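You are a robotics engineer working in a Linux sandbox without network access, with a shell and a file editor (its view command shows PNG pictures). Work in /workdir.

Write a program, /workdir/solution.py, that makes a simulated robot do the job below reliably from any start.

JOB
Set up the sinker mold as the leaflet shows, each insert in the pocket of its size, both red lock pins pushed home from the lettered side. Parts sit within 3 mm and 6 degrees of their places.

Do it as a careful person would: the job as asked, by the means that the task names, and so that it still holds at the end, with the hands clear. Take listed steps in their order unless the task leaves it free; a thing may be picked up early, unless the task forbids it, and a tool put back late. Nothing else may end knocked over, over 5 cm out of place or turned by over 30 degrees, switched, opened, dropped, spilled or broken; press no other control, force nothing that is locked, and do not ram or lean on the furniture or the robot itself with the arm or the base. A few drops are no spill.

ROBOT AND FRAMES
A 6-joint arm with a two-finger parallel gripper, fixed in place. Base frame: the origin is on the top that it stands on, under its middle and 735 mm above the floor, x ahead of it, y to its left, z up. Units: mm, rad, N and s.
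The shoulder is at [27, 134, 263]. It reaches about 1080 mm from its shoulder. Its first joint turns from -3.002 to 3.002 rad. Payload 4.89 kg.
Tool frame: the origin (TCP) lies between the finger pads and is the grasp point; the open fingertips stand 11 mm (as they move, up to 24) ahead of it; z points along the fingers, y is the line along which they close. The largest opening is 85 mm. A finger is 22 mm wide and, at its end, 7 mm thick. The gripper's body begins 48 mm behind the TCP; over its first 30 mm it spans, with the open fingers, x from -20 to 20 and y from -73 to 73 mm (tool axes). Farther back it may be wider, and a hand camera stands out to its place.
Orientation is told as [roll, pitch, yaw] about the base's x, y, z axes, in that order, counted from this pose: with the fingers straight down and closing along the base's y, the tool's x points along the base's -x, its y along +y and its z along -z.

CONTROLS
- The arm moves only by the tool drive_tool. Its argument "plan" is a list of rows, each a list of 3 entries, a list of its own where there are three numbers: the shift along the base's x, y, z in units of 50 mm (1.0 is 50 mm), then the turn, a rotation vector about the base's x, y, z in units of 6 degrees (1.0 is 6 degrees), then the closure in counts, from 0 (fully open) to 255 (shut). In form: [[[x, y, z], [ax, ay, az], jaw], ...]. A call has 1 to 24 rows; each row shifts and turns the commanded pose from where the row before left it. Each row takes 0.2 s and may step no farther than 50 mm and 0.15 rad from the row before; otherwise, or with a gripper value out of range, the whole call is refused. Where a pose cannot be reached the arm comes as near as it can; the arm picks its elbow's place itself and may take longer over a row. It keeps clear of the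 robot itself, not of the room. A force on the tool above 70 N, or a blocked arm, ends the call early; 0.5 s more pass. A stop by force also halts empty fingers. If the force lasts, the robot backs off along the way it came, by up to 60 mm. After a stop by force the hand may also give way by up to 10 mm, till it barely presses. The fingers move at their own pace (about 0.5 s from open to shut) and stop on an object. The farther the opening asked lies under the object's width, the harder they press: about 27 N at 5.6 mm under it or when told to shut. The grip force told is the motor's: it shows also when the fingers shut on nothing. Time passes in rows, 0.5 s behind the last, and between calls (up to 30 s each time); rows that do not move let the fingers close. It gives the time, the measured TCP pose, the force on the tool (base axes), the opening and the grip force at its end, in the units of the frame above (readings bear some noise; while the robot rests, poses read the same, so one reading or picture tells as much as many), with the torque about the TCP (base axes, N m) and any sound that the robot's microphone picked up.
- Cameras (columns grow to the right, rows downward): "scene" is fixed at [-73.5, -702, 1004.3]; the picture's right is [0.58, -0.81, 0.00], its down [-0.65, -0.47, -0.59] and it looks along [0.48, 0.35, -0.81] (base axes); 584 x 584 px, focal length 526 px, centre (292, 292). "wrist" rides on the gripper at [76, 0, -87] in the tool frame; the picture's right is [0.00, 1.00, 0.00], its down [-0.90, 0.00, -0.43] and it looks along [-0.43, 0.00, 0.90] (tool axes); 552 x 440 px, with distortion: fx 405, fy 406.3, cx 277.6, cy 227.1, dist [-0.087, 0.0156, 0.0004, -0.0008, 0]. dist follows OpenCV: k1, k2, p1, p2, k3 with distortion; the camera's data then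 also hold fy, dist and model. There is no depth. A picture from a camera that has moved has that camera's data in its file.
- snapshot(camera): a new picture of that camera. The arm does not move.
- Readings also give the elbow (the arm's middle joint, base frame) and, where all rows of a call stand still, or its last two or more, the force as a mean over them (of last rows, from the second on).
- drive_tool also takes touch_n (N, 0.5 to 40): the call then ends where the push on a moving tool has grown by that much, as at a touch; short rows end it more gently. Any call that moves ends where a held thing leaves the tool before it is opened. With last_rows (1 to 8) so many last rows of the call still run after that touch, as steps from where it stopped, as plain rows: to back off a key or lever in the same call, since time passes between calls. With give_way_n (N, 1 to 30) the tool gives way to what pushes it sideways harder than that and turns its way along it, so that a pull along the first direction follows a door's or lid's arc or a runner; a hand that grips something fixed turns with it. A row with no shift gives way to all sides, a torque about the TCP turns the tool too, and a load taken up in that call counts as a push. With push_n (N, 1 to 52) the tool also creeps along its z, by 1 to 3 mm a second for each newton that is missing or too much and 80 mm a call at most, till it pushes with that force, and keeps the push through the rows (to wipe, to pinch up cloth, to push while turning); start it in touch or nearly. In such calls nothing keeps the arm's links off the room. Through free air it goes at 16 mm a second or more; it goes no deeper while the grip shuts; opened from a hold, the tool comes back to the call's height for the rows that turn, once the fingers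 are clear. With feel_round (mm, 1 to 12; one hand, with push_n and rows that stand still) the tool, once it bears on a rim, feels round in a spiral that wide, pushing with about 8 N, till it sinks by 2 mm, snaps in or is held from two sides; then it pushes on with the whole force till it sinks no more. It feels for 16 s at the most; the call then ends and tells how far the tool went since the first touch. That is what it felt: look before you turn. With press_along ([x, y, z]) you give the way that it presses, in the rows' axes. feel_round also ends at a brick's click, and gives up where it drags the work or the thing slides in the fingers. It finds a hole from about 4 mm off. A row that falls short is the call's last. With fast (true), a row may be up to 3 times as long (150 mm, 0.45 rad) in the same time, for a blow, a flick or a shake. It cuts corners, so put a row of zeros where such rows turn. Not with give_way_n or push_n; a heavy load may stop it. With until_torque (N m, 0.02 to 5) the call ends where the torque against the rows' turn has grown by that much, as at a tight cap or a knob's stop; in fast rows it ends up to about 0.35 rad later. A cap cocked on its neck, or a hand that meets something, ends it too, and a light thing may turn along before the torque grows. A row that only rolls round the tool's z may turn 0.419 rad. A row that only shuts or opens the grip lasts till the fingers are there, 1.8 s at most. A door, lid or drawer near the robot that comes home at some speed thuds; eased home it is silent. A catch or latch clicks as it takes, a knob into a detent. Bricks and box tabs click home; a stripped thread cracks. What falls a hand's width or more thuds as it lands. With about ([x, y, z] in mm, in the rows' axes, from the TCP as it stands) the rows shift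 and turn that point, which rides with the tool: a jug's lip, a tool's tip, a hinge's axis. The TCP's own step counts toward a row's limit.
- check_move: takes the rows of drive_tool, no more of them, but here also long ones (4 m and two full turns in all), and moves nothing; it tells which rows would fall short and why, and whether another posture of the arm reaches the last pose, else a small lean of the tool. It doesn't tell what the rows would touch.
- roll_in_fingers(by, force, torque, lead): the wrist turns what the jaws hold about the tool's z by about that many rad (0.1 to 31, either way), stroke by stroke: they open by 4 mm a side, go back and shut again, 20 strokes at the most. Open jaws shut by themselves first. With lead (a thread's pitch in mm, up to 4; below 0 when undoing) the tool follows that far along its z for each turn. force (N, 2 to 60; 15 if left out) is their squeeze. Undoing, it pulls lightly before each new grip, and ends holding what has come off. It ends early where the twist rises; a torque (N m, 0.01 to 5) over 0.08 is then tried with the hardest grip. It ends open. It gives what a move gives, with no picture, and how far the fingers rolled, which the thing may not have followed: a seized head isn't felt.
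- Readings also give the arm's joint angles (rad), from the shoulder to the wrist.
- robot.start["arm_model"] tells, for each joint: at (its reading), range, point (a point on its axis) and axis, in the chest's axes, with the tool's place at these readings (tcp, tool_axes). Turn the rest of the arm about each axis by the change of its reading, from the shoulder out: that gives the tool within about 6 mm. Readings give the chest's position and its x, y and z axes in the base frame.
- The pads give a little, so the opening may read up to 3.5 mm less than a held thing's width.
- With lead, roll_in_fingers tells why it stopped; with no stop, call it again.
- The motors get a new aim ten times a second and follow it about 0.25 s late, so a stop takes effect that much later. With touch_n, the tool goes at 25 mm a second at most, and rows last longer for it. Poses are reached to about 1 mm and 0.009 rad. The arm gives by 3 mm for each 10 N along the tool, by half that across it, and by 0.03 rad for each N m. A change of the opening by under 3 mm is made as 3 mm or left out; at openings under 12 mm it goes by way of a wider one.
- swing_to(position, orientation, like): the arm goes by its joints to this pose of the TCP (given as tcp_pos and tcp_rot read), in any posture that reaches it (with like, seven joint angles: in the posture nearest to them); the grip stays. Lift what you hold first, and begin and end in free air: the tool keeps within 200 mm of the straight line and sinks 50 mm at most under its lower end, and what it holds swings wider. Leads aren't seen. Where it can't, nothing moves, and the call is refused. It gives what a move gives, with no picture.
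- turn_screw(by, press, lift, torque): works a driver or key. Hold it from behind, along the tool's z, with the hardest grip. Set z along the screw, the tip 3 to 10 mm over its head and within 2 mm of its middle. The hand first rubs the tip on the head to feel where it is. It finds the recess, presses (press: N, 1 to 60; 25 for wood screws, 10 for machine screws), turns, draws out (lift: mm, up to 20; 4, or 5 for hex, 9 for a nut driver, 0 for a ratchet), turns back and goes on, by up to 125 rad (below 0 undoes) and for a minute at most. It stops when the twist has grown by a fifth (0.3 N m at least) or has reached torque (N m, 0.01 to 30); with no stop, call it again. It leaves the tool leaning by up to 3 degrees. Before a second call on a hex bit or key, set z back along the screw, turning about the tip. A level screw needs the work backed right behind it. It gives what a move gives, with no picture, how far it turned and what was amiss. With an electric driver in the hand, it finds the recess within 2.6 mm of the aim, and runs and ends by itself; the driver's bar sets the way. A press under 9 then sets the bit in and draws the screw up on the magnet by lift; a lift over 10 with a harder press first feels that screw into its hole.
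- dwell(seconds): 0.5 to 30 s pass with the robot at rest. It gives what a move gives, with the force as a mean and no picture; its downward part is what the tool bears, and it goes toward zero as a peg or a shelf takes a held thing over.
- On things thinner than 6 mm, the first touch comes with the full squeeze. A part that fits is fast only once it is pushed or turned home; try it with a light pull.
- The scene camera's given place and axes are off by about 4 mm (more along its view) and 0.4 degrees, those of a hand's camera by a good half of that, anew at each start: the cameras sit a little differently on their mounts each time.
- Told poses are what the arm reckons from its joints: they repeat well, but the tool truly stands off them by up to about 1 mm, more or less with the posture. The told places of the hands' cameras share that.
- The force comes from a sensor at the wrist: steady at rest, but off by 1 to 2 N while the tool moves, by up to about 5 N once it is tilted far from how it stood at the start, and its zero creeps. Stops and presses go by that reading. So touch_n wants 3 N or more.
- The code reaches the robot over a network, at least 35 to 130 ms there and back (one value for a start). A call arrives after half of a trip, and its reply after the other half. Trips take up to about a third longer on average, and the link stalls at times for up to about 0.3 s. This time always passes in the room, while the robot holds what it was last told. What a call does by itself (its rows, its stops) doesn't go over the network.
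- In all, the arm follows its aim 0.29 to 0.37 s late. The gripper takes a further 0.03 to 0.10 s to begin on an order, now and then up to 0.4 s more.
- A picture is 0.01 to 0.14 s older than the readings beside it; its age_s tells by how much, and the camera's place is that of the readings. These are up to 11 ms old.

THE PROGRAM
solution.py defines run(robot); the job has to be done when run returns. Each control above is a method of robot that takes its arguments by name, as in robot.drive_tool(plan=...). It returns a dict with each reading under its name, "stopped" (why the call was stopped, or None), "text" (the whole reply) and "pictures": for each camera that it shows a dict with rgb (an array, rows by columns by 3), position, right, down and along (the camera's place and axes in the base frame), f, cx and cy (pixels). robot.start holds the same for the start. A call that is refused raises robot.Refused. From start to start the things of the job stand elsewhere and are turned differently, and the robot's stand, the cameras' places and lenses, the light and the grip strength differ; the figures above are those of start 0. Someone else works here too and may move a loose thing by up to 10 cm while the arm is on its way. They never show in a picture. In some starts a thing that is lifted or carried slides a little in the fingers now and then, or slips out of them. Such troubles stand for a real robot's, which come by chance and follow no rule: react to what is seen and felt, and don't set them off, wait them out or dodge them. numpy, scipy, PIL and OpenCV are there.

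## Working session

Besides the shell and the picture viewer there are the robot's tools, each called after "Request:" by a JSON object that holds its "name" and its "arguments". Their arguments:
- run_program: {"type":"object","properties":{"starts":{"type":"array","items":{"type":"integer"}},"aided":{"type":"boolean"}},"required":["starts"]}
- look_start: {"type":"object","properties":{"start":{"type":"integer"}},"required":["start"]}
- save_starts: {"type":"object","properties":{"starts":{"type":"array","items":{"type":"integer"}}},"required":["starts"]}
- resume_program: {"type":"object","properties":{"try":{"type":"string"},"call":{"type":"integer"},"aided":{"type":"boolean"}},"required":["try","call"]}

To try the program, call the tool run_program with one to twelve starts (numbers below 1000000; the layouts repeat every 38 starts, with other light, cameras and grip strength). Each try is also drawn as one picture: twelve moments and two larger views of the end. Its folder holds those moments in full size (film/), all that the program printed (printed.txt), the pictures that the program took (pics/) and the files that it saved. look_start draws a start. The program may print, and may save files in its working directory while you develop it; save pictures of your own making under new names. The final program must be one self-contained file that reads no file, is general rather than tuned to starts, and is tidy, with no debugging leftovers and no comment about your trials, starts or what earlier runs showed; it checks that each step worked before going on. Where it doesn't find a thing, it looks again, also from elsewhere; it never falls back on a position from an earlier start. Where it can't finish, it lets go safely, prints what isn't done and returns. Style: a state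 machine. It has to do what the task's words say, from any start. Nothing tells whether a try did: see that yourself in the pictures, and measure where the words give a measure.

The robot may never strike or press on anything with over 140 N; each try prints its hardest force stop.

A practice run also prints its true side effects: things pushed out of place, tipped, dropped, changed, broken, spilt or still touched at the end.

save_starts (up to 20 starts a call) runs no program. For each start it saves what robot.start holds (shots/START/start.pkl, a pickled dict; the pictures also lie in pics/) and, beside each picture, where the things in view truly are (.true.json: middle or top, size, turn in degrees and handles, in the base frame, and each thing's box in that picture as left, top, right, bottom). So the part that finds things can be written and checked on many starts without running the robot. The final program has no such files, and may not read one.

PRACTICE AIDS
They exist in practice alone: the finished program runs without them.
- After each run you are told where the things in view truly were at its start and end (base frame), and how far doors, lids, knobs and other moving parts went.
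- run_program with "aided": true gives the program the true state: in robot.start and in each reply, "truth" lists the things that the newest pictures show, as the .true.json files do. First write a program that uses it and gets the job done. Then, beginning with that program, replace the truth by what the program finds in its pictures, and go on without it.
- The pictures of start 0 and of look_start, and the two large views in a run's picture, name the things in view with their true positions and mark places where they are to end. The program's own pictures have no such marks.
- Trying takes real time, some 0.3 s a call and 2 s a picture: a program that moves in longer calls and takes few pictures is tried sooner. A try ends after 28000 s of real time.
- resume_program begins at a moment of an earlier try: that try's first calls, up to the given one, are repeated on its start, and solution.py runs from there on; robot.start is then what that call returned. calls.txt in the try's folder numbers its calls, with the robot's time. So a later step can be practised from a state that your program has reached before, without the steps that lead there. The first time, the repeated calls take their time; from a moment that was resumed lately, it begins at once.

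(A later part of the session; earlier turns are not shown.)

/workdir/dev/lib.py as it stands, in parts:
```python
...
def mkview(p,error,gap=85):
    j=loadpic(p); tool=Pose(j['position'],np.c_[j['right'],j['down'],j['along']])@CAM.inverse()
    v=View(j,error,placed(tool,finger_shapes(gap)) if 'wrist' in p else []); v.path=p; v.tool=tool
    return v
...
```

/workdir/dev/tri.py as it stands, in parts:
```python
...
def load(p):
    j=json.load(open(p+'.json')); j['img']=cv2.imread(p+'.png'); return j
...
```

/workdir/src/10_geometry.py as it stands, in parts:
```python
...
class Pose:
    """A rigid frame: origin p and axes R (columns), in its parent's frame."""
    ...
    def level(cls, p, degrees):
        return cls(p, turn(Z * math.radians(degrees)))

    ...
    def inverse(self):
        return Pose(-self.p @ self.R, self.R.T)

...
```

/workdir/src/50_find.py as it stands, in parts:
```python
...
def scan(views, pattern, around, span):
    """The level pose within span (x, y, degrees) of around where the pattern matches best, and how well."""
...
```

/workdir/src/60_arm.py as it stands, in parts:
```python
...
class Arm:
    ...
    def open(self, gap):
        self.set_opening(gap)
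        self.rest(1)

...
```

View /workdir/view/a.png

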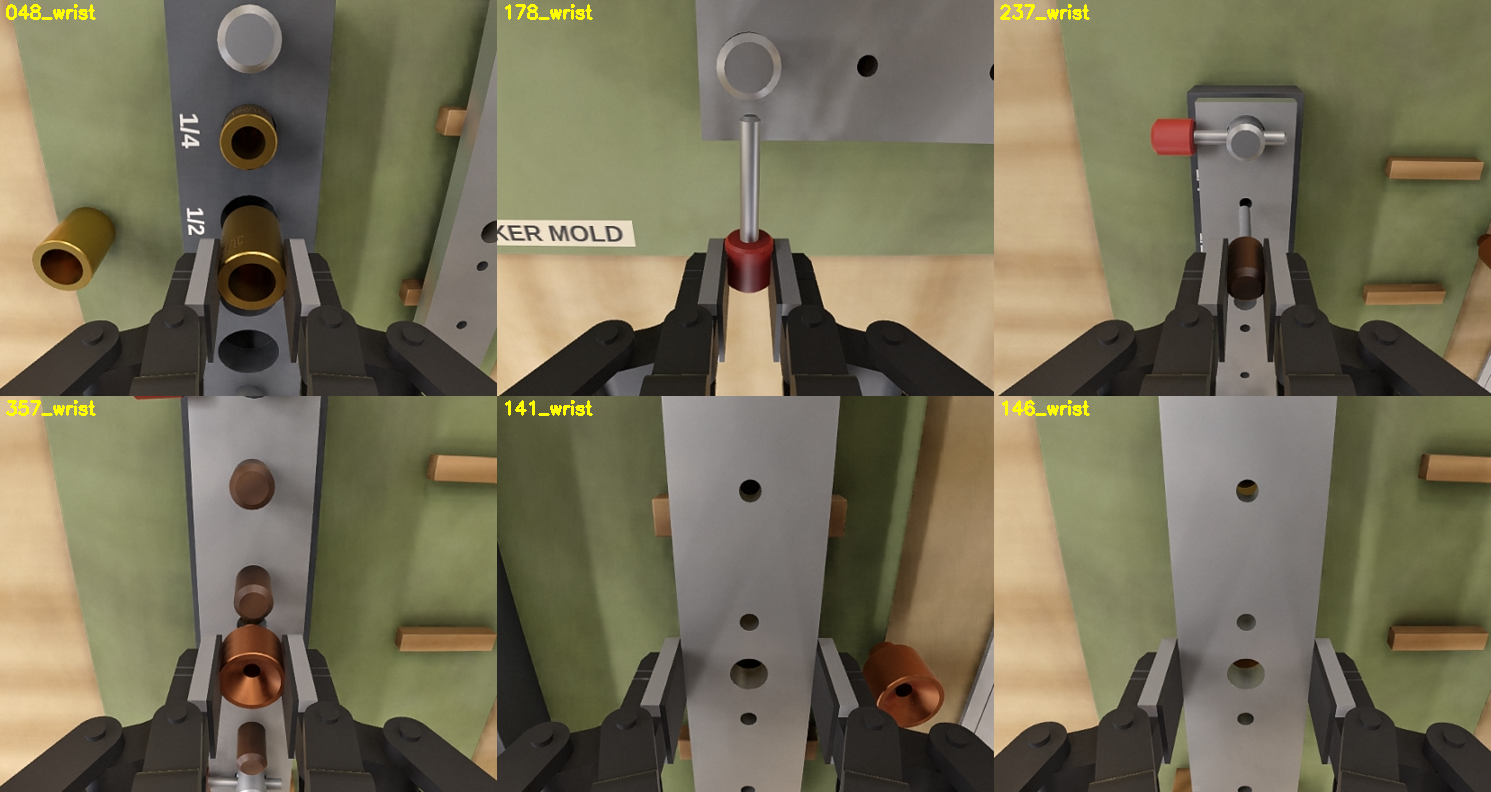

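```bash
cd /workdir; sed -n '/^def run/,$p' runs/008_start1/solution.py; grep -v '^    [a-z]* \[' runs/008_start1/printed.txt | cut -c1-150 | sed -n '22,62p'
```

```text
def run(robot):
    a=Arm(robot)
    Z=np.array([0,0,1.]); Y=np.array([0,1.,0])
    def enter(P,way,depth,tag,pre=3):
        P=np.array(P,float)
        u=np.array([1.,0,0]); v=np.cross(way,u)
        for o in [(0,0)]+[(.8*np.cos(t),.8*np.sin(t)) for t in np.arange(6)*1.047]+[(1.6*np.cos(t),1.6*np.sin(t)) for t in np.arange(10)*.628]:
            Q=P+u*o[0]+v*o[1]
            a.go(Q-way*(pre+1)); a.still(3); f0=np.array(a.r['mean force']); ok=True
            for s in np.arange(-pre,5.1,1.0):
                err=a.p-a.cp; err-=way*(err@way)
                a.go(Q+way*s-err); f=np.array(a.r['ft_force'])-f0
                print('   ',tag,np.round(o,1),s,np.round(a.p-P,1),np.round(f,1))
                if -f@way>2.2: ok=False; break
            if ok:
                a.by(way*(depth-5+3),step=2,touch_n=4,tag=tag+' in'); return True
        return False
    def pick(p,R,d,hz=130,extra=14):
        a.go([*a.cp[:2],hz]); a.grip(d+extra); a.go([p[0],p[1],hz],R); a.go([p[0],p[1],p[2]+35]); a.snap()
        a.go(np.array(p)+Z*2); a.go(np.array(p)-(a.p-a.cp)); a.grip(0,'grip'); a.snap(); a.go([p[0],p[1],hz],step=20,tag='lift')
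    def drop(d,*n):
        a.grip(d+8,'open'); a.by([0,0,45],step=20); a.snap(*n)
    for (x,y,z),d,px,n in (((314,-327,48),20,435,'quarter'),((353,-469,36),24,475,'half'),((496,-433,48),28,515,'one'),((186,-436,36),32,555,'two')):
        pick([x,y,z+9],E(0),d,150); a.go([px,-347,150]); a.go([px,-347,95]); a.snap(n)
        enter([px,-347,42+45],-Z,18,n); drop(d,n,'block')
    pick([485,-227,46],E(0),44,140,10); a.go([495,-347,140]); a.go([495,-347,118]); a.snap('plate')
    enter([495,-347,88+24],-Z,28,'plate'); drop(44,'plate','block')
    for x,px in ((295,401),(695,589)):
        pick([x,-260,42],E(-90),16,130); a.go([px,-415,130]); a.go([px,-415,92]); a.snap('lock')
        enter([px,-355-54,76+15],Y,26,'lock',pre=2); drop(16,'lock','block')
    for (x,y),px in (((675.5,-386),435),((729,-387),475),((675,-326),515),((730,-326),555)):
        pick([x,y,80],E(0),14,160); a.go([px,-347,160]); a.go([px,-347,143]); a.snap('core')
        enter([px,-347,72+64],-Z,36,'core'); drop(14,'block')
    pick([491,-173,50],E(90),22,160); a.go([495,-347,160],E(0)); a.go([495,-347,118]); a.snap('cup')
    enter([495,-347,72+38],-Z,10,'cup'); drop(22,'cup','core')
    a.go([495,-347,180]); a.go([495,-330,150],E(90)); a.snap(); a.snap(cam='scene')
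grip 91.0 [185.9, -435.9, 44.9] [0.0, -0.001, 0.0] gap 31.6 31.9 F [-0.2, 0.0, 0.7] [-0.08, 0.2, 0.94] [-0.02, -0.01, -0.01] 
lift 93.0 [186.6, -435.5, 150.3] [0.0, -0.001, 0.0] gap 31.6 31.8 F [-0.1, 0.3, -2.3]  [-0.04, -0.02, -0.01] 
   T two ounce insert [556.0, -346.0, 69.0] 66.0 0
two in 111.3 [555.1, -346.8, 68.7] [0.0, 0.0, 0.0] gap 31.6 31.8 F [0.5, 0.1, -0.8]  [-0.04, 0.07, 0.01] stopped in row 9: the force on the tool chang
open 112.5 [555.1, -346.8, 68.8] [0.0, 0.0, 0.0] gap 40.4 0.0 F [0.3, 0.0, 0.7] [0.27, 0.16, 0.26] [-0.02, 0.04, 0.03] 
   T two ounce insert [555.0, -347.0, 42.0] 66.0 0
   T mold block [495.0, -347.0, 50.0] 0.0 0
grip 122.0 [485.0, -227.0, 45.8] [0.002, -0.001, 0.0] gap 44.0 31.7 F [-0.9, 0.8, 4.6] [-0.18, 0.26, 1.29] [0.15, 0.22, 0.01] 
lift 123.8 [484.8, -226.8, 140.1] [0.0, 0.0, 0.0] gap 44.0 31.5 F [0.1, -0.1, -3.0]  [0.0, 0.01, -0.01] 
   T sprue plate [495.0, -347.0, 100.0] 0.0 0
plate in 139.9 [495.0, -347.6, 83.8] [0.002, 0.0, 0.0] gap 44.0 31.5 F [-0.2, 0.0, -2.1]  [-0.02, -0.06, 0.01] stopped in row 14: the force on the too
open 141.0 [495.0, -347.5, 83.7] [0.002, 0.0, 0.0] gap 51.6 0.2 F [0.3, 0.5, 0.6] [0.13, 0.45, 0.2] [-0.09, 0.06, 0.01] 
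   T sprue plate [495.0, -347.0, 66.0] 0.0 0
   T mold block [495.0, -347.0, 50.0] 0.0 0
grip 151.7 [294.4, -259.7, 42.3] [-0.002, -0.002, -1.572] gap 15.6 31.9 F [0.2, 0.0, 0.7] [0.21, 0.17, 0.73] [-0.01, 0.03, 0.02] 
lift 153.4 [294.7, -259.9, 130.1] [-0.002, -0.002, -1.572] gap 15.6 31.7 F [-0.1, 0.0, -0.4]  [-0.01, -0.02, -0.01] 
   T lock pin [401.0, -390.0, 77.0] 0.0 0
   T lock pin [695.0, -235.0, 27.0] 0.0 0
   T mold block [495.0, -347.0, 50.0] 0.0 0
lock in 168.9 [400.8, -382.9, 91.2] [-0.002, -0.003, -1.572] gap 15.6 31.1 F [-0.3, -1.3, -0.2]  [0.0, -0.04, -0.01] stopped in row 13: the force on t
open 170.0 [400.8, -383.0, 91.1] [-0.002, -0.002, -1.572] gap 24.4 0.0 F [-0.2, 0.0, -0.2] [-0.25, -0.44, 0.07] [0.0, -0.03, 0.0] 
   T lock pin [401.0, -358.0, 75.0] 0.0 3
   T lock pin [695.0, -235.0, 27.0] 0.0 0
   T mold block [495.0, -347.0, 50.0] 0.0 0
grip 179.9 [694.6, -259.8, 41.8] [-0.002, -0.004, -1.572] gap 15.6 32.0 F [0.4, -0.1, 0.5] [0.2, 0.06, 0.65] [0.03, 0.04, 0.02] 
lift 181.7 [695.8, -259.3, 129.9] [-0.002, -0.004, -1.572] gap 15.6 30.9 F [0.1, 0.7, -0.5]  [-0.12, 0.03, -0.01] 
   T lock pin [401.0, -358.0, 75.0] 0.0 3
   T lock pin [590.0, -390.0, 76.0] 0.0 0
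   T mold block [495.0, -347.0, 50.0] 0.0 0
lock in 197.5 [589.1, -382.4, 91.4] [-0.002, -0.007, -1.571] gap 15.6 32.2 F [0.0, -0.9, 0.3]  [0.04, 0.04, 0.02] stopped in row 13: the force on the 
open 198.6 [589.1, -382.5, 91.4] [0.003, 0.0, -1.571] gap 24.4 0.0 F [0.3, -0.4, 0.2] [0.17, -0.55, 0.32] [0.05, 0.03, -0.02] 
   T lock pin [402.0, -358.0, 75.0] 0.0 3
   T lock pin [590.0, -358.0, 75.0] 0.0 3
   T mold block [495.0, -347.0, 50.0] 0.0 0
grip 209.6 [675.0, -386.3, 80.5] [-0.002, 0.004, 0.0] gap 13.6 31.9 F [0.1, 0.4, 0.6] [-0.08, 0.29, 0.61] [-0.03, 0.03, 0.02] 
lift 211.1 [675.4, -385.5, 159.3] [-0.002, 0.005, 0.0] gap 13.6 31.9 F [0.0, 0.3, -0.3]  [-0.04, 0.0, 0.0] 
   T core pin [435.0, -347.0, 107.0] 0.0 1
   T core pin [729.0, -387.0, 45.0] 0.0 2
   T core pin [675.0, -326.0, 45.0] 0.0 2
   T core pin [730.0, -326.0, 45.0] 0.0 2
core in 228.5 [435.5, -347.8, 100.7] [-0.002, 0.004, 0.0] gap 13.6 31.5 F [-0.6, 0.4, 0.8]  [-0.04, -0.05, 0.0] stopped in row 18: the force on the to
```

```bash
cd /workdir; sed -n '/^def run/,$p' runs/010_start5/solution.py | head -40; cat dev/t8.py; python - <<'E'
import json
for t in json.load(open('shots/0/pics/000_scene.true.json'))['things']:
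    if 'leaf' in t['name'] or 'board' in t['name'] or 'rag' in t['name']: print(t)
E
```

```text
def run(robot):
    a=Arm(robot); T={}; log=[]
    def snap(tag):
        r=robot.snapshot(camera='wrist'); log.append(dict(tag=tag,truth=r.get('truth'),tcp=a.r['tcp_pos'],rot=a.r['tcp_rot'],pos=list(r['pictures']['wrist']['position'])))
        for t in r.get('truth',[]): T[t['name']]=t
    for t in robot.start['truth']: T[t['name']]=t
    pl=T['sprue plate']; B=Pose.level([*pl['centre'][:2],0],pl['yaw']); B=Pose(B([10,-120,0]),B.R); w=B.yaw
    up=a.tool+Z*max(0,340-a.tool.p[2])
    a.go(up,tool_pose(B([220,20,340]),w),tool_pose(B([220,20,245]),w),rest=1); snap('survey')
    for x in (40,-140,-310):
        a.go(tool_pose(B([x,20,245]),w),rest=1); snap('survey')
    for n in ('quarter ounce insert','half ounce insert','one ounce insert','two ounce insert','pouring cup'):
        if n not in T: continue
        t=T[n]; c=np.array(t['centre']); 
        if t['tilt']==0 and n[0] not in 'pq': continue
        yaws=[w]
        if t['tilt']!=0:
            yaws.append(w+90 if abs(a.kin.solve(tool_pose([c[0],c[1],120],w+90))[5])<2.95 else w+60)
        for y in yaws:
            a.go(tool_pose([c[0],c[1],125],y),rest=1); snap(n)
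    for p,y in (((-25,0,135),0),((0,0,135),-90),((25,0,135),180)):
        a.go(tool_pose(B(p),w+y),rest=1); snap('block')
    json.dump(log,open('log.json','w'))
import sys; sys.path.insert(0,'dev')
from lib import *
ims=[]
for s in range(40):
    v=mkview(f'shots/{s}/pics/000_scene.png',np.zeros(7)); T=json.load(open(f'shots/{s}/pics/000_scene.true.json')); T={t['name']:t for t in (T['things'] if isinstance(T,dict) else T)}
    pl=T['sprue plate']; B=Pose.level([*pl['centre'][:2],0],pl['yaw'])@Pose((10,-85,0))
    t0=time.time(); p,sc=scan([v],BOARD_PATTERN,Pose((450,0,0)),(550,700,180))
    b=fit(Thing(BOARD,p),[v],(20,20,.1,.1,.1,4),reaches=(10,6,4,2))
    q,sc2=scan([v],LEAFLET_PATTERN,b.pose+b.pose.y*190,(130,90,25))
    l=fit(Thing(LEAFLET,q),[v],(10,10,.1,.1,.1,3),reaches=(5,3,2))
    lf=[t for n,t in T.items() if 'leaflet' in n]
    print(s,round(sc,2),(p.p-B.p)[:2].round(),round(p.yaw-B.yaw),(b.pose.p-B.p)[:2].round(),round(b.pose.yaw-B.yaw,1),round(support(b,[v])[0],2),'|',round(sc2,2),round(support(l,[v])[0],2),*([(q((0,96.5,0))-lf[0]['centre'])[:2].round(),(l.pose((0,96.5,0))-lf[0]['centre'])[:2].round(),round(l.pose.yaw-lf[0]['yaw'],1)] if lf else []),round(time.time()-t0,1))
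    if s in(0,12,17,19,20,27,18,33): ims.append(draw(v,[b,l],sc=.8))
sheet(ims,4)
```

```bash
cd /workdir; cat > dev/t12.py <<'E'
import sys; sys.path.insert(0,'dev')
from lib import *
for s in range(38):
    T={}
    for c in('scene','wrist'):
        for t in json.load(open(f'shots/{s}/pics/000_{c}.true.json'))['things']: T[t['name']]=t
    lf=[t for n,t in T.items() if 'leaflet' in n]; pl=T['sprue plate']; B=Pose.level([*pl['centre'][:2],0],pl['yaw'])@Pose((10,-85,0))
    if not lf:
        v=mkview(f'shots/{s}/pics/000_scene.png',np.zeros(7)); p,_=scan([v],BOARD_PATTERN,Pose((450,0,0)),(550,700,180)); q,_=scan([v],LEAFLET_PATTERN,p+p.y*190,(130,90,25)); L=B@p.inverse()@q; tag='~'
    else: L=Pose.level([*lf[0]['centre'][:2],0],lf[0]['yaw'])@Pose((0,-96.5,0)); tag=''
    c=(L@SHEET)((-210,0,297)); rel=B.inverse()@L
    print(s,tag,B.p[:2].round(),round(B.yaw),'leaf in board',rel.p[:2].round(),round(rel.yaw,1),'corner',c.round(),'r',round(np.hypot(c[0]-60,c[1])))
E
python dev/t12.py
```

```text
0 ~ [ 395. -312.] 0 leaf in board [ 27. 179.] 0.7 corner [210.  -1. 265.] r 150
1  [ 495. -312.] 0 leaf in board [ -6. 190.] 0.0 corner [279.  13. 265.] r 219
2  [ 445. -312.] 0 leaf in board [-13. 188.] 1.0 corner [219.   7. 265.] r 160
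3  [ 445. -262.] 0 leaf in board [ 35. 192.] -1.0 corner [273.  68. 265.] r 223
4  [ 445. -312.] 0 leaf in board [ 40. 180.] 0.0 corner [275.   2. 265.] r 215
5  [ 495. -312.] 0 leaf in board [ 11. 196.] 1.0 corner [293.  15. 265.] r 234
6  [ 445. -312.] 0 leaf in board [ -7. 182.] 5.0 corner [217. -14. 265.] r 158
7  [ 495. -262.] 0 leaf in board [  0. 169.] 3.0 corner [278.  30. 265.] r 220
8  [ 445. -312.] 0 leaf in board [ -2. 195.] 1.0 corner [230.  14. 265.] r 171
9  [ 445. -312.] 0 leaf in board [ 21. 194.] -2.0 corner [260.  24. 265.] r 202
10  [ 495. -312.] 0 leaf in board [-13. 179.] 1.0 corner [269.  -2. 265.] r 209
11  [ 445. -312.] 0 leaf in board [  0. 188.] 0.0 corner [235.  11. 265.] r 175
12  [ 445. -312.] 0 leaf in board [-21. 180.] -3.0 corner [221.  13. 265.] r 162
13  [ 445. -312.] 0 leaf in board [  0. 188.] 0.0 corner [235.  11. 265.] r 175
14  [ 445. -312.] 0 leaf in board [-24. 193.] 1.0 corner [208.  12. 265.] r 149
15  [ 495. -262.] 0 leaf in board [-23. 194.] -1.0 corner [265.  70. 265.] r 216
16  [ 445. -312.] 0 leaf in board [-20. 177.] 3.0 corner [208. -12. 265.] r 149
17 ~ [ 495. -262.] 0 leaf in board [-21. 192.] -1.9 corner [269.  72. 265.] r 221
18  [ 345. -312.] 0 leaf in board [ 31. 199.] 1.0 corner [163.  18. 265.] r 105
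19 ~ [500. 130.] 45 leaf in board [  3. 184.] -2.9 corner [126. 221. 265.] r 231
20 ~ [ 495. -262.] 0 leaf in board [ 29. 202.] -1.1 corner [317.  79. 265.] r 269
21  [ 495. -262.] 0 leaf in board [ 26. 181.] 5.0 corner [300.  35. 265.] r 243
22  [ 495. -262.] 0 leaf in board [ -5. 195.] 1.0 corner [277.  64. 265.] r 226
23  [ 495. -212.] 0 leaf in board [  0. 188.] 0.0 corner [285. 111. 265.] r 251
24  [ 495. -262.] 0 leaf in board [  1. 175.] -4.0 corner [296.  62. 265.] r 244
25  [ 495. -262.] 0 leaf in board [ 41. 187.] 2.0 corner [322.  52. 265.] r 267
26  [ 495. -312.] 0 leaf in board [-10. 178.] 0.0 corner [275.   1. 265.] r 215
27 ~ [ 495. -262.] 0 leaf in board [ -4. 187.] -1.6 corner [285.  66. 265.] r 234
28  [ 445. -312.] 0 leaf in board [-24. 194.] 0.0 corner [211.  16. 265.] r 152
29  [ 495. -262.] 0 leaf in board [-15. 170.] 2.0 corner [266.  35. 265.] r 209
30  [ 445. -312.] 0 leaf in board [ 30. 178.] 3.0 corner [258. -11. 265.] r 199
31  [ 495. -262.] 0 leaf in board [ 35. 177.] 5.0 corner [309.  31. 265.] r 251
32  [ 395. -312.] 0 leaf in board [ 17. 196.] 1.0 corner [199.  15. 265.] r 140
33  [464.  94.] 45 leaf in board [ 19. 172.] -3.0 corner [109. 189. 265.] r 195
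34  [ 445. -312.] 0 leaf in board [  7. 193.] 2.0 corner [238.   8. 265.] r 178
35  [ 495. -312.] 0 leaf in board [ -5. 184.] 4.0 corner [271.  -8. 265.] r 211
36  [ 495. -312.] 0 leaf in board [ -6. 174.] 4.0 corner [270. -18. 265.] r 211
37  [ 445. -312.] 0 leaf in board [ 23. 189.] 1.0 corner [255.   8. 265.] r 196
```

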